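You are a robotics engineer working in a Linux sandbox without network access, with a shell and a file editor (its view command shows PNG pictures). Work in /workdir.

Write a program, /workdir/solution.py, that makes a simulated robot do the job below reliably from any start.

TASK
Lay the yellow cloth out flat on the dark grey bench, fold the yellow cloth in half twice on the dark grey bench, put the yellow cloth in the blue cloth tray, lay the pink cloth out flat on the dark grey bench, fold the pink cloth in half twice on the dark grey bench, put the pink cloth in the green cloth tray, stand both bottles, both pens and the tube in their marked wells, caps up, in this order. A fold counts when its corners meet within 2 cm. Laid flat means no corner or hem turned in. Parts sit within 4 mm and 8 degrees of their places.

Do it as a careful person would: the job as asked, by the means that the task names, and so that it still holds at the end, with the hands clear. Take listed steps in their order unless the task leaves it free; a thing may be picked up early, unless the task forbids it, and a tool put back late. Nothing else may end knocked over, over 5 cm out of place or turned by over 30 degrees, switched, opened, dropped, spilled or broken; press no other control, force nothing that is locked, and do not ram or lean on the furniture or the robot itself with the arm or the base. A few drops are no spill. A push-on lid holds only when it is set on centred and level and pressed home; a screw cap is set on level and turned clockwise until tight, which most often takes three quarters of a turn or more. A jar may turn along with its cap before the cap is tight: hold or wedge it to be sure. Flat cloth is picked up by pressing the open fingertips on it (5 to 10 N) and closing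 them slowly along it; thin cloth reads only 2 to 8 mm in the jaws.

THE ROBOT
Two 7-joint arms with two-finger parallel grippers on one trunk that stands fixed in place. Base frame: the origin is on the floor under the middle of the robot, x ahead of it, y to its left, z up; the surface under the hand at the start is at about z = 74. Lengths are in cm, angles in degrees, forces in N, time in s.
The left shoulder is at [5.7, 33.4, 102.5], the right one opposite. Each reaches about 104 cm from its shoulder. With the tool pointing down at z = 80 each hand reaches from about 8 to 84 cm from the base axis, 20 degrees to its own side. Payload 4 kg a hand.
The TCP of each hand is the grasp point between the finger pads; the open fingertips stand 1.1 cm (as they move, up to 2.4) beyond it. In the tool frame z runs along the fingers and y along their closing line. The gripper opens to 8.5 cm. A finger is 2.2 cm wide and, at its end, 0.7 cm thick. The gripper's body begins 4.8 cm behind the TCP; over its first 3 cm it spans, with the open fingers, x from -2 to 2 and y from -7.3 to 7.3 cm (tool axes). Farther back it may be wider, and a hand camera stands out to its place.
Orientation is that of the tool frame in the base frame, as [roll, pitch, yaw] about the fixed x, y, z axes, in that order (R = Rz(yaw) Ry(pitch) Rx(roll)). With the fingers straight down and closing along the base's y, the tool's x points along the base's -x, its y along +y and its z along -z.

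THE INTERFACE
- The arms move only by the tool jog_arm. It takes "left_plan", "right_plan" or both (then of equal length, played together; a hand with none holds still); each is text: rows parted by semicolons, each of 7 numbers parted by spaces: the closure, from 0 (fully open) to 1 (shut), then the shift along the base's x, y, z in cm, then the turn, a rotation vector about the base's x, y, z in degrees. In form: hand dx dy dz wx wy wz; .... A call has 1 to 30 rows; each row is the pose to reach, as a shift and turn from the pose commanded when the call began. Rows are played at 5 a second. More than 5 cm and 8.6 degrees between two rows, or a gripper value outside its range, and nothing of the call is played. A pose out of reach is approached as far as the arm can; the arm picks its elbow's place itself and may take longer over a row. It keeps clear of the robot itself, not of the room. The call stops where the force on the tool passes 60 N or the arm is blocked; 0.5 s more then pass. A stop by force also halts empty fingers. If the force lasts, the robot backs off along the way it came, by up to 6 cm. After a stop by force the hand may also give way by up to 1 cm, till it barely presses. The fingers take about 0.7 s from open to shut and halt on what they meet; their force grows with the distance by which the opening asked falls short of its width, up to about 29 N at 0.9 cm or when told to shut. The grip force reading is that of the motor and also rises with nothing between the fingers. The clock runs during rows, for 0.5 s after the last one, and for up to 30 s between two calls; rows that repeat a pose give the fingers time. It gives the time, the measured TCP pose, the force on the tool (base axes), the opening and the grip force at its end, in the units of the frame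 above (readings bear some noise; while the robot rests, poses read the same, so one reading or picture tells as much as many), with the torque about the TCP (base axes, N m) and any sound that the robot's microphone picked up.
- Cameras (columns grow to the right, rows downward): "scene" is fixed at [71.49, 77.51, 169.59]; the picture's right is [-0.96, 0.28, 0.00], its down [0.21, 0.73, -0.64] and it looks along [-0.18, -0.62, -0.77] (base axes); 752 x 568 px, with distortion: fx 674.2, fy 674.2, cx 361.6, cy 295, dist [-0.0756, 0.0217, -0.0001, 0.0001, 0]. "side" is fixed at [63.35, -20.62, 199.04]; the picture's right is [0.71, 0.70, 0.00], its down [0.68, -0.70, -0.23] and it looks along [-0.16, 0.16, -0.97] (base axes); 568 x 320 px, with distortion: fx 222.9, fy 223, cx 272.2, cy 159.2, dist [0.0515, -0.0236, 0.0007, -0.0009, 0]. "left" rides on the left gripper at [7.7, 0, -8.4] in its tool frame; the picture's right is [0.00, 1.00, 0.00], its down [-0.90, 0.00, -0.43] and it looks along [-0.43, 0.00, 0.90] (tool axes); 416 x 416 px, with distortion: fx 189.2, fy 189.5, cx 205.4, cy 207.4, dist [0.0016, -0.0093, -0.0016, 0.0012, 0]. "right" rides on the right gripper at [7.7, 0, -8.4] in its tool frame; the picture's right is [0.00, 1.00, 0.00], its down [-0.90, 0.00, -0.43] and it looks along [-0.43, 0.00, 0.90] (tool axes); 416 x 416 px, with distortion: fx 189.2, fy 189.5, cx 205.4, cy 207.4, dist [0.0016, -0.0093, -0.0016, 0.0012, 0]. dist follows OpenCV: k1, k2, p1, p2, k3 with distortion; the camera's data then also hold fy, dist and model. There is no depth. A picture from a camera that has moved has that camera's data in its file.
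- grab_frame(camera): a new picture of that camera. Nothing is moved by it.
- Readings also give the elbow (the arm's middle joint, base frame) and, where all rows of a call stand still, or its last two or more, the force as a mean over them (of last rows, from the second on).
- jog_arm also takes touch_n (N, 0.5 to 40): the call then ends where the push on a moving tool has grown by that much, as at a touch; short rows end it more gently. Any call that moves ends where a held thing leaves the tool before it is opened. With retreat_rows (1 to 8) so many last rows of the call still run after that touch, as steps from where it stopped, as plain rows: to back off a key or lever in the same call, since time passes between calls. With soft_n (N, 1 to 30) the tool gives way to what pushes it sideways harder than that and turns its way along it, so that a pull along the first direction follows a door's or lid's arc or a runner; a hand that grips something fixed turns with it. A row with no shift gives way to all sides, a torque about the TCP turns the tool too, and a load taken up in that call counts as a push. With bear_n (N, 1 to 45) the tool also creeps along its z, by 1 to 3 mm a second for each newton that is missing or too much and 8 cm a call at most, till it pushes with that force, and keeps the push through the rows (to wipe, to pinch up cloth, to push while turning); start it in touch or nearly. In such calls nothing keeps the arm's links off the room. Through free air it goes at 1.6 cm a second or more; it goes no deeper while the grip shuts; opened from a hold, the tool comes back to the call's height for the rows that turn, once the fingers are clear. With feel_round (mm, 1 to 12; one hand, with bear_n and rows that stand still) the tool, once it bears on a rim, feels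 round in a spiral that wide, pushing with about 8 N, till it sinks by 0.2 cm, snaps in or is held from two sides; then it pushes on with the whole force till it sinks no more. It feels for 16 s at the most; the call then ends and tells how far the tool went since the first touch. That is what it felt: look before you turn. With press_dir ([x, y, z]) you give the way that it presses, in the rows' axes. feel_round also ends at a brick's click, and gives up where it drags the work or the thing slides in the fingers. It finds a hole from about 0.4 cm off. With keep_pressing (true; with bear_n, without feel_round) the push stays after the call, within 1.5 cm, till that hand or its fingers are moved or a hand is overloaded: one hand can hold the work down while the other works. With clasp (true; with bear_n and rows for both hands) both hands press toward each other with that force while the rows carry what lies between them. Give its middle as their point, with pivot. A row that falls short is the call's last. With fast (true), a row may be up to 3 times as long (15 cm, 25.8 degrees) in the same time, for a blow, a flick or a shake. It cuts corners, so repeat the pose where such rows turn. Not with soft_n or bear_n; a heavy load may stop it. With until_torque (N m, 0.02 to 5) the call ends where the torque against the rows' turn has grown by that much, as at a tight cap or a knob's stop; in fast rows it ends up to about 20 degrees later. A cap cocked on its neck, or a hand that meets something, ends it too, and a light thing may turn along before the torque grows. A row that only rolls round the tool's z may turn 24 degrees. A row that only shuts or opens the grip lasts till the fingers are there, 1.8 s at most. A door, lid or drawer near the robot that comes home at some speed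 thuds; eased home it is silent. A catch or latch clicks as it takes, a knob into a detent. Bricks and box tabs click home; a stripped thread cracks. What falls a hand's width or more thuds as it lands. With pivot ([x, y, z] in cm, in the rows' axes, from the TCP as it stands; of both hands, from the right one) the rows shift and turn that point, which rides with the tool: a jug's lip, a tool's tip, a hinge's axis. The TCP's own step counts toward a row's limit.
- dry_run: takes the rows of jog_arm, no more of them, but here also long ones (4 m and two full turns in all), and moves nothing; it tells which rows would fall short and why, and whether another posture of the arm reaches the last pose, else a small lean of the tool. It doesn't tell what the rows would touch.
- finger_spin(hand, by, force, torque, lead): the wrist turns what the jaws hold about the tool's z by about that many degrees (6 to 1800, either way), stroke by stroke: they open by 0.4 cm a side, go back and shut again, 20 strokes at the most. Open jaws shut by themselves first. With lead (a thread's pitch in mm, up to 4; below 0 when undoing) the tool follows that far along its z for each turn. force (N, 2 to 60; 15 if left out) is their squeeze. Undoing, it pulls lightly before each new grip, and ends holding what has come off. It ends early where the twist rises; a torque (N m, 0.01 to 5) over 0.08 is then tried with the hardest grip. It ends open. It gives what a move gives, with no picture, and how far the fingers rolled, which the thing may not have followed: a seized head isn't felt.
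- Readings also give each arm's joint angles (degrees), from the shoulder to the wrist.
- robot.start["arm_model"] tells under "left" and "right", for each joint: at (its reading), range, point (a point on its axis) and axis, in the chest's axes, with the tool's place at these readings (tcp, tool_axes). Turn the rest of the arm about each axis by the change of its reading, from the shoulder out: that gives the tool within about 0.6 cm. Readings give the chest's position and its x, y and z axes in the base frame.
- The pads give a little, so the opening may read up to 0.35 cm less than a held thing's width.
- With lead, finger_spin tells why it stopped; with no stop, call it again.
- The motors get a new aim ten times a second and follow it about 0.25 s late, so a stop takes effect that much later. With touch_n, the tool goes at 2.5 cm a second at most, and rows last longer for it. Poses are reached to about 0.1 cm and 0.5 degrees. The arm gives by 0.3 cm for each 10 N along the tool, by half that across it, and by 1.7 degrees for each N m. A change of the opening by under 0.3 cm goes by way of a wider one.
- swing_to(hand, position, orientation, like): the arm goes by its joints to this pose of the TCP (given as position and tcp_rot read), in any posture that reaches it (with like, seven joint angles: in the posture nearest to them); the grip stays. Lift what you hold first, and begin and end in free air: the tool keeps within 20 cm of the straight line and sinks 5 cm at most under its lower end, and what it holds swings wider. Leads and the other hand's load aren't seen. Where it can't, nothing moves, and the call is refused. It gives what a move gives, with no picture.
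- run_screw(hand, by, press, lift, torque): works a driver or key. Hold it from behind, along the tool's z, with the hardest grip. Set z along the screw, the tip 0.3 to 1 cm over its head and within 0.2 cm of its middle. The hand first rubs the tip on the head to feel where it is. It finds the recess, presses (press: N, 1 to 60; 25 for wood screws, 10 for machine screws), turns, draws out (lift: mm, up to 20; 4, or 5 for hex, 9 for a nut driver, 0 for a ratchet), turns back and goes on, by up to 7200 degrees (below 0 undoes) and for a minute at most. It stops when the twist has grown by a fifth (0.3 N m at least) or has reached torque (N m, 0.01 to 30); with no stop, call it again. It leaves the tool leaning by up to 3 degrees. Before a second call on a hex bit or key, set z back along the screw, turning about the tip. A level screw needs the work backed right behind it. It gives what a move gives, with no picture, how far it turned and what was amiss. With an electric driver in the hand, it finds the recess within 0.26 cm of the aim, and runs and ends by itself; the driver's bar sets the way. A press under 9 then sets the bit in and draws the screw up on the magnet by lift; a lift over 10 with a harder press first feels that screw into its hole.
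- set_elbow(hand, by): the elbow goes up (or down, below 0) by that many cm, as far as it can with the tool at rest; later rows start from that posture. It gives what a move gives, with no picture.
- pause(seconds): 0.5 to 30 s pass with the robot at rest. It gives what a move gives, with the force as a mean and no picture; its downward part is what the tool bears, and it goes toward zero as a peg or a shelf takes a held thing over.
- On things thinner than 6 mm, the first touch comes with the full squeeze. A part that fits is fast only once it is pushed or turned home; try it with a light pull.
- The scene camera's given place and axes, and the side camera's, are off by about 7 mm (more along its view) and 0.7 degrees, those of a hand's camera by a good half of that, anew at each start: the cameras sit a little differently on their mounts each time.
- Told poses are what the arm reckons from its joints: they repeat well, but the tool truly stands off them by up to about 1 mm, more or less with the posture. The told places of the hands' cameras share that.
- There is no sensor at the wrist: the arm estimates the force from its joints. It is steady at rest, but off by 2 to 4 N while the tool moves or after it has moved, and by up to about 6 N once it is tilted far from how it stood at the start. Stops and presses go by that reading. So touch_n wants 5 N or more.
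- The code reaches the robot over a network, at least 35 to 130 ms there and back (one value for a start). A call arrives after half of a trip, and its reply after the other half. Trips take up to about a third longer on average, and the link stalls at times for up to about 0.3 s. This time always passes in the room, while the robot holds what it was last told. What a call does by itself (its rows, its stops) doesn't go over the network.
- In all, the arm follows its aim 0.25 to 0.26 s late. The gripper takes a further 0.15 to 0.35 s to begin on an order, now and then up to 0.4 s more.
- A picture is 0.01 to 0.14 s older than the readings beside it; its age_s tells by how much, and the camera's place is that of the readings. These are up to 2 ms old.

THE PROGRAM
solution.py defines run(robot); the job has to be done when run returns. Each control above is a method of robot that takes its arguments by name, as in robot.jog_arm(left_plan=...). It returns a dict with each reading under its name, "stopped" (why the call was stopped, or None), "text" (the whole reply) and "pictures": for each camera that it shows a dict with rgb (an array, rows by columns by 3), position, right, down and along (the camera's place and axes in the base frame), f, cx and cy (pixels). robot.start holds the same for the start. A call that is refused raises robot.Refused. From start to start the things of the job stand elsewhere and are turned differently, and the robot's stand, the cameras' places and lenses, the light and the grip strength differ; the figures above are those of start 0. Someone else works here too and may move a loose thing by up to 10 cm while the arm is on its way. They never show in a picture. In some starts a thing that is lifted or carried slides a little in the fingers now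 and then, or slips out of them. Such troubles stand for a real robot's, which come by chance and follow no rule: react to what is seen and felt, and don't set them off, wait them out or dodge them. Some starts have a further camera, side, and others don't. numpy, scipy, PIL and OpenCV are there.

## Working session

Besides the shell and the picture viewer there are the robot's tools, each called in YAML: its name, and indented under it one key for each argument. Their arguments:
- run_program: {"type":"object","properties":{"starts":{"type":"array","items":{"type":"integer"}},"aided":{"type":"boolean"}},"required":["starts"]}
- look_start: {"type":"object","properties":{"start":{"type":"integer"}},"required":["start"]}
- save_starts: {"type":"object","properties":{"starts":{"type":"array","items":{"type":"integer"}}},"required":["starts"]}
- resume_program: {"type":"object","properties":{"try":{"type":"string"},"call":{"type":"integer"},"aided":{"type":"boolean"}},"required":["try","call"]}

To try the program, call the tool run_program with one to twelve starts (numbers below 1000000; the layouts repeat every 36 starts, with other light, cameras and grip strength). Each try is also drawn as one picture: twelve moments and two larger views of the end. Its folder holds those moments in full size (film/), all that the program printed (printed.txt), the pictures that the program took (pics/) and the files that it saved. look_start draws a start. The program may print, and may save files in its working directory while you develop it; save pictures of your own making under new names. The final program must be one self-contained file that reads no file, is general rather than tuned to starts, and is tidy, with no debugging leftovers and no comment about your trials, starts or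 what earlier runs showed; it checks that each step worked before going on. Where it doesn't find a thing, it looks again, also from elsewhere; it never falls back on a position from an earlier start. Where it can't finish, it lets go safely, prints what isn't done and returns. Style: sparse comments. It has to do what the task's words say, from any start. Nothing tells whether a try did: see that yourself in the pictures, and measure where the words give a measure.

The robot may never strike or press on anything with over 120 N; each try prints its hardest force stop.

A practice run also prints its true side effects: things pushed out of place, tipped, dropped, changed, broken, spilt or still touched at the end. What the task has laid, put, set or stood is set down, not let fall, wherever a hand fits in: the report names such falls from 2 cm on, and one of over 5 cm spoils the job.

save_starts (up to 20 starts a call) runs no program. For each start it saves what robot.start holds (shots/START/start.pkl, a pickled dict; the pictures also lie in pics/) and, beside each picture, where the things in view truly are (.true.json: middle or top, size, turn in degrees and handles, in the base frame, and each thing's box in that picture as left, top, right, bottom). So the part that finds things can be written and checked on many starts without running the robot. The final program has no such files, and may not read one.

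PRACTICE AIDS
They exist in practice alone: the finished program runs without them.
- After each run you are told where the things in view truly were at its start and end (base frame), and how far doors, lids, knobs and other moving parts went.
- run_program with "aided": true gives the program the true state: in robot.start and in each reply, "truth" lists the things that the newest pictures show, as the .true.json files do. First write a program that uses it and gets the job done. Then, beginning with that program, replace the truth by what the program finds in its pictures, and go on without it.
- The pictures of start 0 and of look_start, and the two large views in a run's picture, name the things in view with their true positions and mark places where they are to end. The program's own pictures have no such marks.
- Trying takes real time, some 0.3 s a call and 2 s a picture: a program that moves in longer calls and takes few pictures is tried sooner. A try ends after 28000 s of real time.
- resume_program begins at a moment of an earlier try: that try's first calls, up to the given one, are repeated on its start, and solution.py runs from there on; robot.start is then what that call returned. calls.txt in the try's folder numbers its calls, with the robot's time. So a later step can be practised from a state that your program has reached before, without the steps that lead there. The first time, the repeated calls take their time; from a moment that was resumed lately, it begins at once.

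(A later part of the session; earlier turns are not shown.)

```bash
cd /workdir && cp -r src dev/src_056 && python3 dev/r2.py 056; python3 dev/f6.py 056 | tail -50
```

```text
runs/056_start101 209 PARK@26 193 PARK@37 
  DONE the @37 t=97
    229 >pp- 445 >ff+ 735F c3:0.4 c2:0.6 c0:0.8 c1:0.8 
   @79 FOLD1/1 lean28 376(h0.5,1.5) 
   @95 FOLD2/1 364(h5.1,1.4) 296 >ffW- 458 >ff+ 730F c0:0.0 c1:0.9^ c3:1.3^ c2:0.0 @169EAR caught 729F c0:0.1 c1:0.9^ c3:0.9 c2:0.0 @188EAR caught 733F c0:0.1 c1:0.2 c3:0.9 c2:0.0 >ffW- 743F c0:0.1 c1:0.1^ c3:0.7 c2:0.0 
   @230 FOLD1/1 lean28 374(h0.7,0.3) 
   @246 FOLD2/1 lean28 197(q2.9) 187 >fp- 172(q5.7) >pf- 212 >pf- 281 >pf+ 264 >pf- 318 >pp+ 630 >ffW- 724 >ffW+ 752F c3:0.6^ c2:0.4 c0:0.4 c1:0.0 
   @429 FOLD1/1 lean28 376(h0.7,0.2) 
   @444 FOLD2/1 lean28 191(q1.4) NOSE@464 180(q1.1) STOWED@477 
  DONE yellow @477 t=1138
    195 >fetch 265 >pp- 327 >pp+ 304 >pp- 330 >pp+ 282 >pp- 263 >pp+ 609 >ffW- 745F c1:0.1 c0:0.7 c2:0.6 c3:0.5 
   @632 FOLD1/1 lean28 END@642
runs/056_start102 217 PARK@14 172 PARK@26 
  DONE the @26 t=67
    231 >pf- 277 >pp 348 >fp- 615 >ffW- 752F c0:0.3 c1:0.6^ c3:2.4^ c2:0.2 @99EAR caught 760F c0:0.4 c1:0.6^ c3:1.0^ c2:0.3 @118EAR caught 761F c0:0.4 c1:0.6^ c3:0.5^ c2:0.2 
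   @138 FOLD1/1 lean28 378(h0.4,0.7) 
   @153 FOLD2/1 375(h0.5,1.4) 
   @168 FOLD2/1 lean28 211(q7.3) 304(h1.4,1.7) >fp- 273 >fp+ 572 >ffW- 733F c2:0.2 c3:0.4^ c1:1.7^ c0:0.4 @268EAR caught 741F c2:0.3 c3:0.5^ c1:0.5^ c0:0.3 
   @287 FOLD1/1 lean28 376(h0.4,2.2) 
   @302 FOLD2/1 lean28 189(q2.6) 283 >pf+ 553 >ff- 748F c2:0.1^ c3:1.3^ c1:1.7^ c0:0.0 @383EAR caught 753F c2:0.1^ c3:1.3^ c1:0.6^ c0:0.0 @402EAR caught 755F c2:0.1^ c3:1.4^ c1:0.5^ c0:0.0 >ffW-X 600 >ffW+ 750F c2:0.4 c1:0.1 c3:0.1 c0:0.1 
   @458 FOLD1/1 lean28 381(h0.4,0.3) 
   @474 FOLD2/1 lean28 197(q1.3) 278 >fp+ 252 >fp- 222 >pf+ 229 >pp- END@592
runs/056_start73 205 PARK@14 187 PARK@25 
  DONE the @25 t=58
    221 >fp+ 489 >ffW- 714 >ffW- 739F c2:0.2 c3:0.2 c1:0.6^ c0:0.6 
   @91 FOLD1/1 lean28 377(h0.3,0.9) 
   @106 FOLD2/1 364(h1.3,0.8) 304 >fp+ 392 >ff- 615 >ffW- 750F c0:0.1^ c3:0.1 c1:0.5 c2:0.4 
   @197 FOLD1/1 lean28 383(h0.5,0.1) 
   @213 FOLD2/1 lean28 200(q2.1) NOSE@235 187(q1.3) STOWED@247 
  DONE yellow @247 t=598
    196 >fp+ 300 >pf- 420 >ff+ 579 >ffW- 684 >ffW+ 745F c3:0.1 c2:0.6^ c0:0.1 c1:0.4 
   @340 FOLD1/1 lean28 379(h0.3,0.6) 
   @356 FOLD2/1 370(h0.3,0.4) 
   @371 FOLD2/1 365(h1.4,0.5) 277 >fp- 254 >pp+ 412 >pf- 522 >ff- 730 c1:0.1 c0:0.1 c2:0.4 c3:3.7 @480EAR caught 720 >ffW+ 742F c0:0.2 c3:0.2 c1:0.2 c2:0.1 
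   @517 FOLD1/1 lean28 379(h0.8,0.4) 
   @534 FOLD2/1 366(h2.2,1.2) 184 >pf+ 385 >pf- 730 c3:1.9 c2:0.1 c0:0.2 c1:0.0 @611EAR caught 731 c3:3.0 c2:0.3 c0:0.2 c1:0.0 @631EAR caught 738 c3:2.4 c2:0.2 c0:0.0 c1:0.0 >ffW-X 618 >ff END@669
runs/056_start77 212 PARK@13 153 PARK@24 
  DONE the @24 t=48
    219 >pp+ 545 >ffW- 749F c0:0.0 c1:0.3 c3:0.6 c2:0.2 
   @69 FOLD1/1 lean28 379(h1.0,0.6) 
   @84 FOLD2/1 lean28 201(q4.7) 137(q5.9) >fetch 170 >fetch 183 >pp- 228 >pp+ 219 >pp- 271 >fp+ 294 >pf- 419 >pf+ 336 >pf- 252 >pf- 332 >pf+ 425 >ffW- 703 >ffW+ 743F c3:0.3^ c0:0.2^ c2:0.2 c1:0.7^ 
   @347 FOLD1/1 lean28 377(h0.5,0.2) 
   @362 FOLD2/1 lean28 193(q1.8) NOSE@381 185(q1.2) STOWED@393 
  DONE yellow @393 t=997
    155 >fetch 190 >pp+ 341 >fp- 563 >ffW- 753F c1:0.1 c2:0.0 c0:0.4 c3:0.5 
   @471 FOLD1/1 lean28 382(h0.2,0.6) 
   @489 FOLD2/1 374(h3.3,0.5) 272 >pf- 291 >pf- 455 >ff+ 612 >ff END@595
runs/056_start83 206 PARK@24 279 PARK@36 
  DONE the @36 t=72
    235 >pp+ 397 >ffW- 734 >ffW+ 731F c1:0.2^ c2:0.2 c0:0.0 c3:0.0 
   @98 FOLD1/1 lean28 376(h1.0,1.0) 
   @113 FOLD2/1 374(h0.9,2.2) 249 >fp+ 338(h2.0,3.3) >ffW- 367(h2.3,2.4) >ffW+ 389 >ffW- 744F c0:0.3 c3:0.1 c1:0.2 c2:0.4^ 
   @219 FOLD1/1 lean28 376(h1.6,1.7) 214(q7.4) >fp- 248 >pf- 303(h3.4,2.3) >pf+ 322 >fp- 510 >ffW+ 731 >ffW- 738F c1:0.3^ c2:0.3 c0:0.6 c3:0.2 
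   @360 FOLD1/1 lean28 377(h0.3,0.6) 
   @375 FOLD2/1 376(h0.4,2.5) 
   @391 FOLD2/1 lean21 207(q7.1) 171(q6.8) >fetch 209 >pp+ 465 >pf- 608 >ff+ 737 c1:1.4^ c2:0.2 c0:0.3 c3:0.5^ @502EAR caught 742F c1:0.3 c2:0.3 c0:0.6 c3:0.5^ 
   @522 FOLD1/1 lean28 372(h0.7,0.2) 
   @539 FOLD2/1 lean21 195(q1.8) NOSE@559 187(q1.2) STOWED@571 
  DONE yellow @571 t=1362
    277 >fp- 523 >ffW+ 675 >ffW- 609 >ffW+ 744F c0:0.4 c3:0.4 c1:0.0 c2:0.3 
   @654 FOLD1/1 lean28 363(h0.8,0.4) END@676
runs/056_start86 212 PARK@14 208 PARK@25 
  DONE the @25 t=57
    191 >fp+ 331 >fp- 566 >ffW+ 741F c1:0.4^ c2:0.4 c0:0.1 c3:0.2 
   @81 FOLD1/1 lean21 374(h0.5,0.2) 
   @96 FOLD2/1 370(h0.1,0.5) 
   @110 FOLD2/1 lean21 198(q1.5) NOSE@129 189(q0.9) STOWED@142 
  DONE yellow @142 t=337
    210 >pp- 528 >pf+ 596 >ffW- 754F c0:0.2 c3:0.3^ c1:0.5 c2:0.0 
   @211 FOLD1/1 lean28 379(h0.7,0.3) 
   @226 FOLD2/1 lean21 194(q1.3) NOSE@248 180(q0.9) STOWED@260 
  DONE pink @260 t=630
    
  DONE alcohol @278 t=666
    
  DONE cleaner @294 t=690
    
  DONE flux @310 t=718
    
  DONE oil @326 t=751
    
  DONE swab @342 t=776
    END@344
runs/056_start88 193 PARK@14 184 PARK@25 
  DONE the @25 t=56
    225 >pp+ 451 >ffW- 669 >ffW+ 757F c1:0.2^ c2:0.8^ c0:0.1 c3:0.2 
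   @85 FOLD1/1 lean28 383(h0.4,0.9) 
   @100 FOLD2/1 373(h0.8,3.6) 218 >fp+ 501 >ff- 455 >fp+ 695 >ffW- 761F c1:0.9^ c2:0.0^ c0:0.2 c3:0.2 @203EAR caught 765F c1:0.6^ c2:0.0^ c0:0.2 c3:0.0 
   @223 FOLD1/1 lean28 384(h0.6,0.7) 
   @238 FOLD2/1 375(h0.6,2.2) 178 >pp- 333 >pf+ 508 >ffW- 731 c1:0.3^ c2:0.0 c0:0.4 c3:2.0^ @325EAR caught 746F c1:0.3^ c2:0.1 c0:0.3 c3:0.5^ 
   @344 FOLD1/1 lean28 381(h0.7,0.4) 
   @359 FOLD2/1 371(h0.6,0.3) 197 >fp+ 305(h7.2,6.0) >pf- 368(h7.2,7.6) >pp+ 674 >ffW- 744F c1:0.1 c0:0.4^ c2:0.4 c3:0.9 @470EAR missed >ffW-X 591 >ffW+ 743F c1:0.4^ c2:0.4 c0:0.0 c3:0.6^ 
   @513 FOLD1/1 lean28 384(h0.8,0.8) 
   @528 FOLD2/1 374(h0.6,1.3) END@555
runs/056_start90 210 PARK@14 176 PARK@25 
  DONE the @25 t=51
    202 >pp+ 301 >pp- 525! 527 >pf+ 613 >pf- 645 >ffW+ 736 >ffW- 745F c1:0.3^ c2:0.3 c0:0.2 c3:0.0 
   @141 FOLD1/1 lean28 383(h1.2,1.0) 
   @156 FOLD2/1 371(h1.2,1.6) 
   @170 FOLD2/1 372(h0.7,1.4) 419 >pp+ 494 >ff- 701 >ffW- 737 >ffW+ 745F c0:0.3 c1:0.5^ c3:0.3^ c2:0.5 
   @276 FOLD1/1 lean28 378(h0.7,0.7) 
   @291 FOLD2/1 369(h1.8,0.7) 
   @305 FOLD2/1 lean28 186!(q3.7) 195(q3.7) 276 >fp- 236 >fp+ 309 >pf- 354 >fp- 368 >ff+ 682 >ffW+ 695 >ffW- 735 c0:0.3 c1:0.7^ c3:1.8^ c2:0.1^ @480EAR caught 742F c0:0.2 c1:0.8^ c3:0.6 c2:0.0^ 
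   @499 FOLD1/1 lean28 378(h0.9,1.6) 
   @515 FOLD2/1 364(h0.4,2.0) 229 >fp+ END@566
runs/056_start92 194 PARK@26 137 PARK@37 
  DONE the @37 t=86
    206 >fp 337 >fp- 609 >ffW+ 735F c1:0.1^ c2:0.3 c0:0.5 c3:0.3 
   @93 FOLD1/1 lean28 368(h0.2,0.1) 
   @109 FOLD2/1 lean28 193(q4.3) 160 >pf+ 315 >pf- 605 >ffW+ 718 c3:2.3 c2:0.4 c0:0.0 c1:0.1 @201EAR missed >ffW+X 615 >pf- 663 >ffW+ 719 c3:2.0^ c0:0.5 c2:0.0 c1:0.3^ @269EAR caught 735F c3:0.7^ c0:0.2 c2:0.1 c1:0.2^ 
   @288 FOLD1/1 lean28 364(h0.1,0.3) 
   @303 FOLD2/1 364(h0.4,3.6) 222 >pf+ 265 >pf- 226 >pf+ 289 >pf- 297 >pf+ 284 >fp- 346 >ffW- 498 >ff+ 735F c0:0.3^ c3:0.4 c1:1.4 c2:0.3 >ffW+X 644 >ffW- 726 >ffW+ 732 >ffW- 731 c2:0.3 c3:1.2 c1:0.9^ c0:0.4 @551EAR missed >ffW+X 560 >ffW- END@588
runs/056_start95 223 PARK@13 181 PARK@27 
  DONE the @27 t=78
    212 >pp+ 476 >ffW- 749F c0:0.2 c1:0.5^ c3:0.5 c2:0.4 
   @64 FOLD1/1 lean28 377(h0.4,0.4) 
   @79 FOLD2/1 lean28 193(q1.1) NOSE@99 180(q0.9) STOWED@112 
  DONE yellow @112 t=263
    184 >fetch 261 >fp+ 321 >fp+ 415 >ff- 756F c0:0.4 c3:0.8 c1:0.1 c2:0.1 
   @185 FOLD1/1 lean28 392(h3.3,1.6) 270 >pf+ 742 >ffW- 763F c3:0.6^ c0:0.2 c2:0.2 c1:0.4^ 
   @268 FOLD1/1 lean28 375(h0.2,5.9) 
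   @283 FOLD2/1 lean28 209(q6.3) 171(q7.1) >pf- 258 >pf+ 574 >pf 471 >pp+ 533 >ff- 663 >ffW- 744F c2:0.4 c1:1.5 c3:1.7 c0:0.5 >ffW+X 656 >ffW- 757F c3:1.2^ c0:0.3 c2:0.3 c1:1.1^ @476EAR caught 759F c3:0.4^ c0:0.2 c2:0.3 c1:1.1^ >ffW+ 747F c3:0.6^ c0:0.2 c2:0.1 c1:0.4^ 
   @518 FOLD1/1 lean28 379(h0.9,0.3) 
   @534 FOLD2/1 373(h2.3,1.4) 253 >pp- 484 >ff+ 704 >ffW- 742F c2:0.0 c3:0.4 c1:0.9^ c0:0.4 @628EAR caught 739F c2:0.0 c3:0.4 c1:0.2 c0:0.4 
   @648 FOLD1/1 lean28 379(h0.5,0.7) 
   @664 FOLD2/1 END@677
runs/056_start97 191 PARK@37 176 PARK@51 
  DONE the @51 t=111
    227 >pf+ 478 >fp- 619 >ffW+ 743F c0:0.2 c1:0.7^ c3:0.0 c2:0.3 
   @111 FOLD1/1 lean28 378(h0.7,0.8) 
   @126 FOLD2/1 lean28 197(q4.4) 205 >fp- 565 >ffW+ 747F c3:0.3 c0:0.2^ c2:0.2 c1:1.1^ @198EAR caught 747F c3:0.2 c0:0.3^ c2:0.1 c1:0.3 
   @218 FOLD1/1 lean28 377(h0.4,0.6) 
   @233 FOLD2/1 lean28 199(q3.0) 162 >fetch 308 >pp+ 374 >pf- 480 >pf+ 443 >ffW- 726 >ffW+ 736F c2:0.1^ c3:0.2 c1:0.0^ c0:0.2^ 
   @368 FOLD1/1 lean28 376(h0.7,0.3) 
   @383 FOLD2/1 lean28 192(q3.4) NOSE@404 183(q1.4) STOWED@416 
  DONE yellow @416 t=923
    179 >fetch 234 >pp+ 350 >pp- 667 >ffW+ 732 >ffW- 750F c1:0.3^ c0:0.1 c2:0.3 c3:0.1 
   @505 FOLD1/1 lean28 379(h0.7,0.5) 
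   @520 FOLD2/1 370(h0.8,0.2) 
   @534 FOLD2/1 369(h0.8,0.7) 274 >pp- 306 >fp+ 401 >ff- 595 >ffW+ 680 >ffW- 739F c2:0.0 c3:0.3 c1:0.5 c0:0.0 
   @656 FOLD1/1 lean28 378(h0.7,0.8) 
   @671 FOLD2/1 lean28 196(q4.6) 245 >pp+ 260 >pf END@728
runs/056_start98 197 PARK@26 180 PARK@43 
  DONE the @43 t=104
    230 >pf+ 484 >ffW- 747F c0:0.1 c1:0.0 c3:0.7^ c2:0.6 
   @90 FOLD1/1 lean28 379(h0.9,0.3) 
   @106 FOLD2/1 368(h1.7,0.2) 323(h3.4,3.6) >fp+ 320(h7.1,4.6) >fp- 334 >fp+ 650 >ff- 747F c2:0.1 c1:0.7^ c3:1.5 c0:0.3 @215EAR missed >ffW-X 618 >ffW+ 737 >ffW- 742F c3:0.9^ c0:0.1 c2:0.8 c1:0.1 @277EAR caught SHORT@287 SHORT@288 SHORT@289 746F c3:0.2^ c0:0.3 c2:0.7 c1:0.1 
   @299 FOLD1/1 lean28 374(h1.0,0.9) 
   @314 FOLD2/1 374(h0.6,0.4) 
   @330 FOLD2/1 lean28 194(q2.2) 391 >pf+ 426 >pp+ 434 >fp- 412 >pp- 426 >pp+ 628 >ff- 729F c1:0.8 c2:0.4 c0:0.5^ c3:2.4 @473EAR missed >ffW-X 650 >ff+ 764F c1:0.4^ c0:0.2 c2:0.5 c3:1.4^ @520EAR missed >ffW+X 621 >ffW- 745F c2:0.2 c3:0.3^ c1:0.7 c0:0.0 
   @565 FOLD1/1 lean28 381(h0.7,0.6) 
   @580 FOLD2/1 lean28 188(q3.0) NOSE@601 176!(q3.0) STOWED@609 END@611
056_start101 #246  try 1 q 2.9 far 2     | ears 1:0.1/0.5 3:0.7/0.0 | f1 gaps 0.7 0.3 1b- z0.1 3T+ z0.3
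056_start101 #444  try 1 q 1.4 far 3 ACC | ears 1:0.0/0.0 3:0.6/0.8 | f1 gaps 0.7 0.2 1T- z0.3 3b+ z0.3
056_start102 #168  try 2 q 7.3 far 1     | ears 1:0.6/1.4 3:0.5/0.7 | f1 gaps 0.4 0.7 1T- z1.8 3b+ z0.1
056_start102 #302  try 1 q 2.6 far 3     | ears 1:0.5/0.7 3:0.5/0.9 | f1 gaps 2.2 0.4 1b+ z0.1 3T- z1.2
056_start102 #474  try 1 q 1.3 far 1     | ears 1:0.1/0.0 3:0.1/0.0 | f1 gaps 0.3 0.4 1T- z0.1 3b+ z0.3
056_start73  #213  try 1 q 2.1 far 2 ACC | ears 1:0.5/0.0 3:0.1/0.0 | f1 gaps 0.5 0.1 1T+ z0.2 3b- z0.1
056_start77  #84   try 1 q 4.7 far 0     | ears 1:0.3/0.1 3:0.6/0.3 | f1 gaps 1.0 0.6 1T- z0.3 3b+ z0.1
056_start77  #362  try 1 q 1.8 far 0 ACC | ears 1:0.7/1.2 3:0.3/0.8 | f1 gaps 0.2 0.5 1b- z0.1 3T+ z1.1
056_start83  #391  try 2 q 7.1 far 2     | ears 1:0.3/0.7 3:0.2/0.2 | f1 gaps 0.3 0.6 1T+ z0.9 3b- z0.1
056_start83  #539  try 1 q 1.8 far 2 ACC | ears 1:0.3/0.3 3:0.5/0.7 | f1 gaps 0.7 0.2 1T+ z0.4 3b- z0.1
056_start86  #110  try 2 q 1.5 far 0 ACC | ears 1:0.4/0.7 3:0.2/0.1 | f1 gaps 0.5 0.2 1b+ z0.1 3T- z0.4
056_start86  #226  try 1 q 1.3 far 2 ACC | ears 1:0.5/0.1 3:0.3/0.4 | f1 gaps 0.7 0.3 1T+ z0.3 3b- z0.1
056_start90  #305  try 2 q 3.7 far 3     | ears 1:0.5/0.9 3:0.3/0.8 | f1 gaps 0.7 0.7 1T- z1.1 3b+ z0.1
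056_start92  #109  try 1 q 4.3 far 3     | ears 1:0.1/0.6 3:0.3/0.0 | f1 gaps 0.2 0.1 1b+ z0.1 3T- z0.3
056_start95  #79   try 1 q 1.1 far 2 ACC | ears 1:0.5/1.0 3:0.5/0.3 | f1 gaps 0.4 0.4 1b- z0.1 3T+ z0.5
056_start95  #283  try 1 q 6.3 far 3     | ears 1:0.4/0.5 3:0.6/1.2 | f1 gaps 5.9 0.2 1T- z0.8 3T+ z0.1
056_start97  #126  try 1 q 4.4 far 1     | ears 1:0.7/0.7 3:0.0/0.1 | f1 gaps 0.7 0.8 1T- z1.1 3b+ z0.1
056_start97  #233  try 1 q 3.0 far 0     | ears 1:0.3/0.3 3:0.2/0.1 | f1 gaps 0.6 0.4 1b- z0.1 3T+ z0.5
056_start97  #383  try 1 q 3.4 far 3 ACC | ears 1:0.0/0.4 3:0.2/0.1 | f1 gaps 0.3 0.7 1b+ z0.1 3T- z0.6
056_start97  #671  try 1 q 4.6 far 0     | ears 1:0.5/0.0 3:0.3/0.0 | f1 gaps 0.8 0.7 1T+ z0.3 3b- z0.1
056_start98  #330  try 2 q 2.2 far 3     | ears 1:0.1/0.0 3:0.2/0.4 | f1 gaps 0.9 1.0 1b- z0.3 3T+ z0.5
056_start98  #580  try 1 q 3.0 far 3 ACC | ears 1:0.7/0.0 3:0.3/0.7 | f1 gaps 0.6 0.7 1b+ z0.1 3T- z0.9
```

```bash
cd /workdir && cat dev/f4.py; python3 dev/f4.py 056
```

```text
import sys,re,glob,ast,numpy as np
# fold-2 pinches: widths through the stages, for the hem-side hand and the crease-side hand
np.set_printoptions(precision=1,suppress=True,linewidth=220)
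for d in sorted(glob.glob(f'runs/{sys.argv[1]}_start*')):
    L=open(d+'/log.txt').read().split('\n')
    for i,l in enumerate(L):
        if l.startswith('FOLD False') and 'None' not in l:
            n=[x for x in L[:i] if x.startswith('#')][-1].split()[0]
            prev=[x for x in L[:i] if x.startswith('SEEN')][-1]
            c0=np.array(ast.literal_eval(prev.split(' at ')[1]))
            plan=ast.literal_eval(l[l.index('[(['):])
            hem=int(np.argmin([np.linalg.norm(np.array(p[0][:2])-c0[:,:2].mean(0)) for p in plan]))
            W=[];res='';mid=[];Z=[];F=[]
            for x in L[i+1:]:
                if x.startswith('MIDDLE'): w=x.split(); mid.append(float(w[3])-float(w[2]))
                if x.startswith('#') and ' jog' in x and len(re.findall(r'w([\d.]+)/',x))==2:
                    w=[float(v) for v in re.findall(r'w([\d.]+)/',x)]
                    z=[float(v) for v in re.findall(r' [lr] [-\d.]+ [-\d.]+ ([\d.]+)',x)]
                    f=[int(v) for v in re.findall(r'F-?\d+,-?\d+,(-?\d+)',x)]
                    W.append(w);Z.append(z);F.append(f)
                if x.startswith('UNDO'): res='UNDO'; break
                if x.startswith('RUNWAY'): res='ok'; break
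                if x.startswith('SEEN'): res='-'; break
            o=[hem,1-hem]
            k=[j for j,w in enumerate(W) if max(w)<1.6]
            if not k: continue
            k=k[0]
            print(d[5:].ljust(12),n.ljust(5),res.ljust(4),'hem=',"LR"[hem],'len',np.round(mid,1),'w',*['%.2f/%.2f'%(W[j][o[0]],W[j][o[1]]) for j in range(k,min(k+4,len(W)))],'z %.1f/%.1f'%(Z[k-1][o[0]],Z[k-1][o[1]]),'F',[F[k-1][j] for j in o],[F[k][j] for j in o],'lean',[int(np.hypot(*plan[j][2])) for j in o],'yaw',[plan[j][1] for j in o],prev.split('[')[1].split(']')[0])
056_start101 #95   UNDO hem= R len [27.4 28.2] w 1.16/1.19 1.16/1.16 0.23/0.32 z 76.5/76.4 F [8, 8] [9, 6] lean [16, 16] yaw [-179, 181] 13.4, 27.7, 13.4, 27.3
056_start101 #246  ok   hem= R len [27.4 27.9] w 1.25/1.25 1.19/1.25 0.29/0.32 0.29/0.32 z 76.4/76.4 F [8, 8] [7, 8] lean [16, 16] yaw [-182, 178] 13.4, 27.4, 13.4, 27.4
056_start101 #444  ok   hem= R len [27.5 28.2] w 1.19/1.19 1.16/1.19 0.29/0.32 0.29/0.32 z 76.5/76.4 F [8, 8] [6, 9] lean [16, 16] yaw [-181, 179] 13.4, 27.7, 13.4, 27.3
056_start102 #153  UNDO hem= L len [28.2 28.1] w 1.22/1.19 1.19/1.15 0.25/0.36 z 76.5/76.3 F [9, 8] [8, 8] lean [16, 16] yaw [180, -180] 13.4, 27.4, 13.4, 27.4
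056_start102 #168  ok   hem= L len [27.8 27.8] w 1.44/1.15 1.44/1.15 1.33/0.32 1.33/0.32 z 76.4/76.3 F [9, 8] [7, 10] lean [16, 16] yaw [185, -175] 27.4, 13.5, 26.9, 13.7
056_start102 #302  ok   hem= L len [28.2 27.7] w 1.33/1.30 1.22/1.22 0.43/0.32 0.43/0.32 z 76.4/76.3 F [8, 10] [8, 8] lean [16, 16] yaw [181, -179] 13.6, 26.9, 13.3, 27.3
056_start102 #474  ok   hem= L len [28.2 27.7] w 1.19/1.22 1.12/1.19 0.43/0.32 0.43/0.32 z 76.5/76.4 F [8, 9] [8, 8] lean [16, 16] yaw [179, -181] 13.3, 27.5, 13.7, 27.9
056_start73  #106  UNDO hem= R len [28.2 27.8] w 1.27/1.27 1.27/1.25 0.25/0.25 z 76.5/76.4 F [7, 9] [8, 8] lean [16, 16] yaw [-180, 180] 27.8, 13.4, 27.8, 13.3
056_start73  #213  ok   hem= R len [27.7 27.9] w 1.32/1.27 1.27/1.27 0.65/0.53 0.65/0.53 z 76.5/76.4 F [5, 8] [8, 7] lean [16, 16] yaw [-179, 181] 13.7, 27.9, 13.3, 27.5
056_start73  #356  UNDO hem= R len [27.8 27.6] w 1.25/1.27 1.25/1.27 0.33/0.20 z 76.5/76.4 F [8, 8] [9, 8] lean [16, 16] yaw [-178, 182] 27.6, 13.3, 27.4, 13.7
056_start73  #371  UNDO hem= R len [27.7 27.4] w 1.32/1.32 1.32/1.27 0.25/0.33 z 76.5/76.4 F [8, 8] [8, 6] lean [16, 16] yaw [-178, 182] 27.2, 13.4, 27.1, 13.4
056_start73  #534  UNDO hem= R len [27.3 27.8] w 1.35/1.27 1.35/1.25 0.35/0.28 z 76.5/76.4 F [8, 8] [8, 8] lean [16, 16] yaw [-181, 179] 13.7, 28.0, 13.4, 27.3
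056_start77  #84   ok   hem= L len [28.3 28.1] w 1.21/1.21 1.15/1.15 0.31/0.37 0.31/0.37 z 76.5/76.4 F [7, 8] [7, 9] lean [16, 16] yaw [180, -180] 27.6, 13.4, 27.6, 13.4
056_start77  #362  ok   hem= L len [27.9 28. ] w 1.24/1.33 1.24/1.27 0.40/0.37 0.40/0.37 z 76.5/76.4 F [9, 7] [9, 9] lean [16, 16] yaw [181, -179] 26.9, 13.7, 27.5, 13.4
056_start77  #489  UNDO hem= R len [28.1 28.2] w 1.27/1.33 1.24/1.24 0.25/0.40 z 76.5/76.4 F [8, 9] [8, 8] lean [16, 16] yaw [-180, 180] 13.6, 27.6, 13.6, 27.6
056_start83  #113  UNDO hem= L len [28.5 27.8] w 1.29/1.29 1.23/1.23 0.28/0.36 z 76.4/76.3 F [8, 8] [7, 8] lean [16, 16] yaw [181, -179] 13.7, 27.0, 13.4, 27.5
056_start83  #375  UNDO hem= L len [28. 28.] w 1.29/1.29 1.23/1.23 0.25/0.45 z 76.5/76.3 F [8, 8] [7, 8] lean [16, 16] yaw [180, -180] 13.6, 27.4, 13.4, 27.4
056_start83  #391  ok   hem= L len [28.  28.4] w 1.43/1.32 1.43/1.20 1.20/0.39 1.20/0.39 z 76.4/76.3 F [7, 9] [9, 8] lean [16, 16] yaw [188, -172] 27.6, 13.7, 27.3, 13.7
056_start83  #539  ok   hem= L len [27.5 28. ] w 1.29/1.40 1.20/1.23 0.64/0.39 0.64/0.39 z 76.4/76.4 F [8, 7] [8, 9] lean [16, 16] yaw [180, -180] 13.4, 27.0, 13.6, 27.0
056_start86  #96   UNDO hem= R len [27.7 28.1] w 1.33/1.29 1.29/1.29 0.27/0.19 z 76.5/76.4 F [7, 6] [6, 7] lean [16, 16] yaw [-178, 182] 13.3, 27.7, 13.7, 27.0
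056_start86  #110  ok   hem= R len [27.8 27.3] w 1.44/1.29 1.37/1.25 0.80/0.42 0.46/0.42 z 76.5/76.4 F [8, 5] [10, 7] lean [16, 16] yaw [-176, 184] 27.7, 13.2, 26.6, 13.5
056_start86  #226  ok   hem= R len [27.9 28. ] w 1.37/1.29 1.33/1.25 0.57/0.49 0.57/0.49 z 76.5/76.4 F [8, 9] [9, 8] lean [16, 16] yaw [-181, 179] 13.6, 27.2, 13.6, 27.7
056_start88  #100  UNDO hem= L len [28.4 28.4] w 1.21/1.21 1.16/1.16 0.24/0.15 z 76.5/76.3 F [8, 10] [8, 8] lean [16, 16] yaw [179, -181] 13.6, 27.9, 13.6, 27.5
056_start88  #238  UNDO hem= L len [28.2 28.8] w 1.24/1.24 1.24/1.21 0.24/0.36 z 76.4/76.4 F [8, 8] [9, 8] lean [16, 16] yaw [180, -180] 13.6, 27.6, 13.6, 27.6
056_start88  #359  UNDO hem= L len [28.1 28.4] w 1.28/1.24 1.28/1.21 0.24/0.36 z 76.4/76.3 F [9, 9] [7, 9] lean [16, 16] yaw [180, -180] 13.4, 27.8, 13.4, 27.8
056_start88  #528  UNDO hem= L len [28.2 28.6] w 1.28/1.24 1.24/1.21 0.24/0.36 z 76.4/76.3 F [9, 7] [9, 7] lean [16, 16] yaw [180, -180] 13.7, 27.8, 13.3, 27.8
056_start90  #156  UNDO hem= L len [28.5 27.4] w 1.32/1.32 1.28/1.28 0.24/0.33 z 76.5/76.4 F [7, 7] [8, 8] lean [16, 16] yaw [180, -180] 13.7, 27.4, 13.3, 28.2
056_start90  #170  UNDO hem= L len [27.6 28. ] w 1.47/1.32 1.47/1.28 1.12/0.24 z 76.5/76.4 F [8, 7] [9, 9] lean [16, 16] yaw [184, -176] 26.8, 13.6, 27.2, 13.4
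056_start90  #291  UNDO hem= L len [28.5 27.2] w 1.36/1.32 1.32/1.28 0.24/0.33 z 76.5/76.3 F [9, 8] [10, 8] lean [16, 16] yaw [178, -182] 13.4, 27.2, 13.4, 28.2
056_start90  #305  ok   hem= L len [27.5 27.6] w 1.43/1.32 1.41/1.28 0.35/0.33 0.35/0.33 z 76.5/76.4 F [9, 7] [8, 8] lean [16, 16] yaw [180, -180] 13.4, 26.8, 13.6, 26.8
056_start90  #515  UNDO hem= L len [28.6 27.8] w 1.36/1.32 1.32/1.28 0.35/0.33 z 76.5/76.4 F [9, 8] [8, 8] lean [16, 16] yaw [178, -182] 13.0, 27.4, 13.8, 28.2
056_start92  #109  ok   hem= R len [27.9 27.2] w 1.37/1.27 1.32/1.25 0.41/0.31 0.41/0.31 z 76.4/76.4 F [8, 5] [7, 7] lean [16, 16] yaw [-180, 180] 13.1, 27.0, 13.5, 27.0
056_start92  #303  UNDO hem= R len [27.8 27.2] w 1.25/1.27 1.25/1.25 0.24/0.31 z 76.5/76.5 F [7, 2] [8, 8] lean [16, 16] yaw [-180, 180] 13.1, 27.0, 13.4, 27.0
056_start95  #79   ok   hem= R len [27.8 27.4] w 1.29/1.16 1.19/1.16 0.63/0.40 0.63/0.40 z 76.5/76.4 F [6, 10] [8, 7] lean [16, 16] yaw [-180, 180] 13.6, 27.4, 13.6, 27.4
056_start95  #283  ok   hem= R len [28.4 27.5] w 1.32/1.19 1.29/1.16 0.36/0.40 0.36/0.40 z 76.4/76.4 F [8, 9] [8, 9] lean [16, 16] yaw [-180, 180] 27.2, 13.2, 27.2, 13.8
056_start95  #534  UNDO hem= R len [27.8 28.4] w 1.29/1.25 1.29/1.19 0.26/0.40 z 76.4/76.4 F [8, 8] [7, 8] lean [16, 16] yaw [-179, 181] 13.4, 27.9, 13.4, 27.2
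056_start95  #664  UNDO hem= R len [27.6 27.4] w 1.35/1.25 1.29/1.19 0.23/0.36 z 76.4/76.4 F [9, 7] [8, 7] lean [16, 16] yaw [-179, 181] 13.6, 27.7, 13.6, 27.1
056_start97  #126  ok   hem= L len [28.  27.4] w 1.29/1.19 1.29/1.12 0.43/0.36 0.43/0.36 z 76.5/76.4 F [8, 4] [9, 9] lean [16, 16] yaw [180, -180] 13.3, 27.6, 13.7, 27.6
056_start97  #233  ok   hem= L len [27.5 27.6] w 1.16/1.29 1.16/1.16 0.43/0.36 0.43/0.36 z 76.4/76.4 F [7, 4] [8, 8] lean [16, 16] yaw [181, -179] 13.5, 27.1, 13.5, 27.5
056_start97  #383  ok   hem= L len [28.1 27.8] w 1.29/1.19 1.29/1.16 0.63/0.33 0.43/0.33 z 76.5/76.4 F [8, 6] [9, 7] lean [16, 16] yaw [179, -181] 13.4, 27.2, 13.4, 27.8
056_start97  #520  UNDO hem= R len [27.6 28. ] w 1.19/1.12 1.19/1.12 0.26/0.36 z 76.5/76.4 F [8, 8] [7, 9] lean [16, 16] yaw [-180, 180] 27.2, 13.3, 28.0, 13.6
056_start97  #534  UNDO hem= R len [28.1 27.4] w 1.19/1.29 1.19/1.25 0.26/0.36 z 76.5/76.3 F [8, 8] [8, 9] lean [16, 16] yaw [-177, 183] 27.4, 13.4, 26.8, 13.3
056_start97  #671  ok   hem= R len [27.6 27.6] w 1.29/1.16 1.25/1.16 0.40/0.36 0.40/0.33 z 76.5/76.3 F [6, 9] [9, 8] lean [16, 16] yaw [-178, 182] 13.7, 27.3, 13.3, 27.3
056_start98  #106  UNDO hem= L len [28.1 28. ] w 1.28/1.20 1.25/1.20 0.24/0.29 z 76.4/76.4 F [9, 7] [8, 7] lean [16, 16] yaw [179, -181] 13.4, 27.4, 13.4, 27.9
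056_start98  #314  UNDO hem= L len [28.2 28.2] w 1.28/1.25 1.25/1.25 0.24/0.35 z 76.5/76.4 F [7, 8] [9, 8] lean [16, 16] yaw [180, -180] 28.0, 13.6, 27.0, 13.0
056_start98  #330  ok   hem= L len [27.7 27.6] w 1.36/1.31 1.31/1.25 0.48/0.56 0.48/0.56 z 76.4/76.4 F [8, 9] [10, 8] lean [16, 16] yaw [180, -180] 13.6, 27.2, 13.6, 27.2
056_start98  #580  ok   hem= L len [28. 28.] w 1.28/1.25 1.25/1.20 0.56/0.32 0.56/0.32 z 76.5/76.4 F [8, 9] [8, 8] lean [16, 16] yaw [180, -180] 13.3, 27.6, 13.9, 27.6
```

```bash
cd /workdir && diff dev/src_053/40_cloth.py dev/src_054/40_cloth.py | head -220; python3 dev/f4.py 053 | cut -c1-170
```

```text
11a12
> BOTH_LAYERS = 0.28
13,14c14,15
< # The fingertips' way (along, above the bench) while they lay down a cloth that hangs in two halves.
< LANDING = [(-23, 15), (-23, 12.3), (-23, 12.3), (-16, 10), (-10, 5.5), (-6, 1.4), (-4, 0.8), (0, 0.8)]
---
> # The fingertips' way (along, above the bench) as they lay down two hanging halves, whose hems must brush the bench first.
> LANDING = [(-25, 15), (-25, 13.1), (-13.5, 10.6), (-8.5, 6), (-4.5, 1.4), (-3, 0.8), (0, 0.8)]
73,74c74
<         self.doubted = np.zeros(2)
<         self.variant = 0  #D
---
>         self.doubted, self.folds = np.zeros(2), 0
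121c121,122
<                 corner, size = seen and seen.notch(patch.quad[k], hems) or patch.notch(patch.quad[k], hems) or (patch.quad[k], 0)
---
>                 notches = [*filter(None, (p.notch(patch.quad[k], hems) for p in (seen, patch) if p)), (patch.quad[k], 0)]
>                 corner, size = notches[0][0], max(size for _, size in notches)
251c252
<             choices = [(np.array([x + 7 * sign, self.centre[1] + 1]), np.array([sign, 0.0])) for x in range(36, 60, 2) for sign in (1, -1)]
---
>             choices = [(np.array([x + 8 * sign, self.centre[1] + 1]), np.array([sign, 0.0])) for x in range(36, 60, 2) for sign in (1, -1)]
253c254
<             choices = [(np.array([x, self.rim_beside(x) + 14.5]), np.array([0.0, -1.0])) for x in range(34, 64, 2)]
---
>             choices = [(np.array([x, self.rim_beside(x) + 13]), np.array([0.0, -1.0])) for x in range(34, 64, 2)]
257c258
<             swept = np.array([(*(end + d * way + part * offsets["left"]), BENCH + 1, 0.5) for d in range(-24, 3, 2)
---
>             swept = np.array([(*(end + d * way + part * offsets["left"]), BENCH + 1, 0.5) for d in range(-26, 3, 2)
358,359c359,360
<     def spread(self, way):
<         """Sets the fingertips down and opens the leading ones along the cloth, which draws the pinched ridge flat."""
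---
>     def spread(self, way, span):
>         """Sets the fingertips down and opens them along the cloth, which draws the pinched ridge flat."""
364c365
<         widths = [*np.linspace(0, PINCH, 9)[1:], PINCH, PINCH]
---
>         widths = [*np.linspace(0, span, 9)[1:], span, span]
387c388,389
<         rig.withdraw({h: [reaching(h, rig.pose(h).shifted(4 * back + up * UP)) for up in (0, 6)] for h in hands}, step=2)
---
>         clear = {h: rig.pose(h).shifted(4 * back) for h in hands}
>         rig.withdraw({h: [reaching(h, q), reaching(h, q.but(p=q.p + 5 * UP, lean=q.lean + lean * way))] for h, q in clear.items()}, step=2)
398c400
<         self.led, self.best = np.zeros(2), 0
---
>         self.led, self.best, self.folds = np.zeros(2), 0, 0
447c449
<             self.spread(way)
---
>             self.spread(way, PINCH)
483c485
<         stuck = self.stale > 4
---
>         self.folds, stuck = 0, self.stale > 4
506c508
<         """Clamps a tip that curls up, bends it the other way and lays it down; tells whether there was one to clamp."""
---
>         """Clamps a tip that curls up, bends it the other way and lays it down; False if no tip stood up to be clamped."""
527d528
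<         self.spy("swept"); rig.call("grab_frame", camera=hand)  #D
546,547d546
<         self.variant += not first  #D
<         span = 0 if first else self.variant % 2  #D
551c550
<         log("FOLD", first, "variant", span, plan and [(np.round(q.p, 1).tolist(), round(q.yaw), np.round(q.lean).tolist()) for q in plan.values()])  #D
---
>         log("FOLD", first, "variant", 1, plan and [(np.round(q.p, 1).tolist(), round(q.yaw), np.round(q.lean).tolist()) for q in plan.values()])  #D
560,567c559
<         if self.take(patch, {h: q.shifted(at(shifts[h], 0)) for h, q in plan.items()}, spots, span):
<             poses = self.hang(np.zeros(2), at((a + b) / 2, BENCH + 17), goal)
<             if poses:
<                 ways, way, lean = self.runway(poses, first, goal_x)
<                 self.carry({h: ways[h][:1] for h in HANDS}, step=2.5, hold=2); self.spy("hanging")  #D
<                 if self.carry(ways, step=2.5):
<                     self.spy("laid")  #D
<                     self.release(HANDS, way, lean)
---
>         gripped = self.take(patch, {h: q.shifted(at(shifts[h], 0)) for h, q in plan.items()}, spots, doubled=not first)
569,570c561,573
<         if any(rig.grip[h] > 0.9 for h in HANDS):
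<             self.let_go(HANDS)
---
>         if not gripped or not (first or min(map(rig.width, HANDS)) > BOTH_LAYERS):
>             log("UNDO", rig.width("left"), rig.width("right"))  #D
>             self.spread(np.zeros(2), NARROW)
>             return self.rise(HANDS)
>         self.folds = 1 if first else 2
>         poses = self.hang(np.zeros(2), at((a + b) / 2, BENCH + 17), goal)
>         if poses:
>             ways, way, lean = self.runway(poses, first, goal_x)
>             steady = self.carry({h: ways[h][:1] for h in HANDS}, step=2.5, hold=3)
>             self.spy("hanging")  #D
>             if steady and self.carry(ways, step=2.5):
>                 return self.release(HANDS, way, lean)
>         self.let_go(HANDS)
573c576
<         """Clamps the last fold with one finger under it and draws the cloth over the rim; False if that fold is crumpled."""
---
>         """Clamps the last fold with one finger under it and draws the cloth over the rim; False if it must be laid out anew."""
579a583,584
>         if lacking > 11:
>             return False
596d600
<         rig.call("grab_frame", camera=hand)  #D
605d608
<             self.spy("in")  #D
610,618d612
< 
<     def closeups(self, patch):  #D
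<         rig = self.rig  #D
<         end = patch.middles[np.argmax(patch.middles[:, 1])]  #D
<         q = pose(np.zeros(3), 90, (0, -38))  #D
<         rig.travel({"left": reaching("left", q.but(p=at(end + [0, 17], BENCH + 14) - q.axes @ CAMERA)), "right": resting("right")})  #D
<         rig.look("left")  #D
<         rig.travel({"left": reaching("left", pose(at(patch.middle + [0, 9], BENCH + 13), 90, (0, 10)))})  #D
<         rig.look("left"); log("CLOSEUPS")  #D
053_start0   #192  ok   hem= L len [28.  28.5] w 1.36/1.32 1.28/1.28 0.68/0.40 0.68/0.40 z 76.5/76.6 F [9, 9] [9, 9] lean [16, 16] yaw [179, -181] 27.5, 13.6, 27.9, 13.6
053_start13  #102  ok   hem= R len [27.4 28. ] w 1.32/1.27 1.32/1.25 0.45/0.35 0.45/0.35 z 76.6/76.5 F [8, 8] [8, 8] lean [16, 16] yaw [-179, 181] 13.6, 27.3, 13.6, 27.7
053_start17  #100  ok   hem= L len [27.6 27.5] w 0.40/0.31 0.31/0.31 z 76.5/76.5 F [7, 7] [8, 9] lean [16, 16] yaw [180, -180] 13.6, 27.4, 13.6, 27.4
053_start17  #267  ok   hem= L len [28.  28.2] w 1.27/1.21 1.24/1.21 0.25/0.31 0.25/0.31 z 76.5/76.6 F [9, 6] [8, 8] lean [16, 16] yaw [180, -180] 13.4, 27.3, 13.7, 28.0
053_start17  #374  ok   hem= L len [27.8 28.6] w 0.25/0.37 0.25/0.31 z 76.5/76.5 F [8, 6] [8, 9] lean [16, 16] yaw [181, -179] 13.6, 27.3, 13.6, 27.7
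053_start21  #322  ok   hem= R len [28.  27.4] w 0.23/0.56 0.23/0.40 z 76.6/76.5 F [9, 8] [9, 9] lean [16, 16] yaw [-180, 180] 13.4, 27.4, 13.4, 27.4
053_start24  #338  ok   hem= R len [28.4 27.7] w 0.32/0.35 0.32/0.32 z 76.5/76.5 F [9, 8] [9, 8] lean [16, 16] yaw [-180, 180] 27.6, 13.3, 27.6, 13.7
053_start28  #128  ok   hem= L len [27.8 27.6] w 1.27/1.27 1.25/1.25 0.76/0.52 0.76/0.52 z 76.6/76.5 F [7, 8] [8, 8] lean [16, 16] yaw [182, -178] 13.4, 27.5, 13.6, 27.3
053_start28  #326  ok   hem= L len [28.  27.6] w 0.28/0.52 0.24/0.48 z 76.6/76.5 F [8, 9] [8, 8] lean [16, 16] yaw [180, -180] 27.6, 13.6, 27.6, 13.6
053_start3   #173  ok   hem= R len [28.  28.4] w 0.22/0.37 0.22/0.33 z 76.6/76.5 F [7, 9] [8, 9] lean [16, 16] yaw [-180, 180] 27.8, 13.6, 27.8, 13.3
053_start35  #93   ok   hem= L len [28.  27.6] w 1.23/1.20 1.20/1.17 0.63/0.45 0.63/0.39 z 76.5/76.5 F [9, 9] [8, 7] lean [16, 16] yaw [181, -179] 13.6, 27.7, 13.6, 27.3
053_start35  #204  ok   hem= L len [28.2 27.4] w 0.51/0.36 0.24/0.36 z 76.6/76.5 F [6, 8] [7, 9] lean [16, 16] yaw [181, -179] 27.5, 13.5, 27.0, 13.9
053_start35  #370  ok   hem= L len [28.5 27.6] w 1.29/1.20 1.23/1.17 0.60/0.39 0.48/0.39 z 76.5/76.5 F [8, 8] [8, 7] lean [16, 16] yaw [180, -180] 13.3, 27.6, 13.7, 27.6
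053_start4   #114  ok   hem= R len [27.4 27.2] w 1.19/1.30 1.19/1.22 0.65/0.40 0.65/0.40 z 76.5/76.5 F [9, 9] [8, 8] lean [16, 16] yaw [-181, 179] 13.4, 26.9, 13.4, 27.3
053_start4   #261  ok   hem= R len [27.6 27. ] w 0.58/0.40 0.50/0.40 z 76.5/76.5 F [9, 8] [8, 7] lean [16, 16] yaw [-178, 182] 27.2, 13.4, 27.2, 13.4
053_start7   #190  ok   hem= L len [28.  27.2] w 1.25/1.25 1.25/1.19 0.49/0.36 0.49/0.36 z 76.6/76.5 F [9, 8] [9, 8] lean [16, 16] yaw [180, -180] 13.7, 27.0, 13.4, 27.0
053_start7   #312  ok   hem= L len [28.  27.4] w 0.33/0.33 0.33/0.33 z 76.6/76.4 F [8, 9] [8, 8] lean [16, 16] yaw [180, -180] 13.6, 26.6, 13.6, 27.3
```

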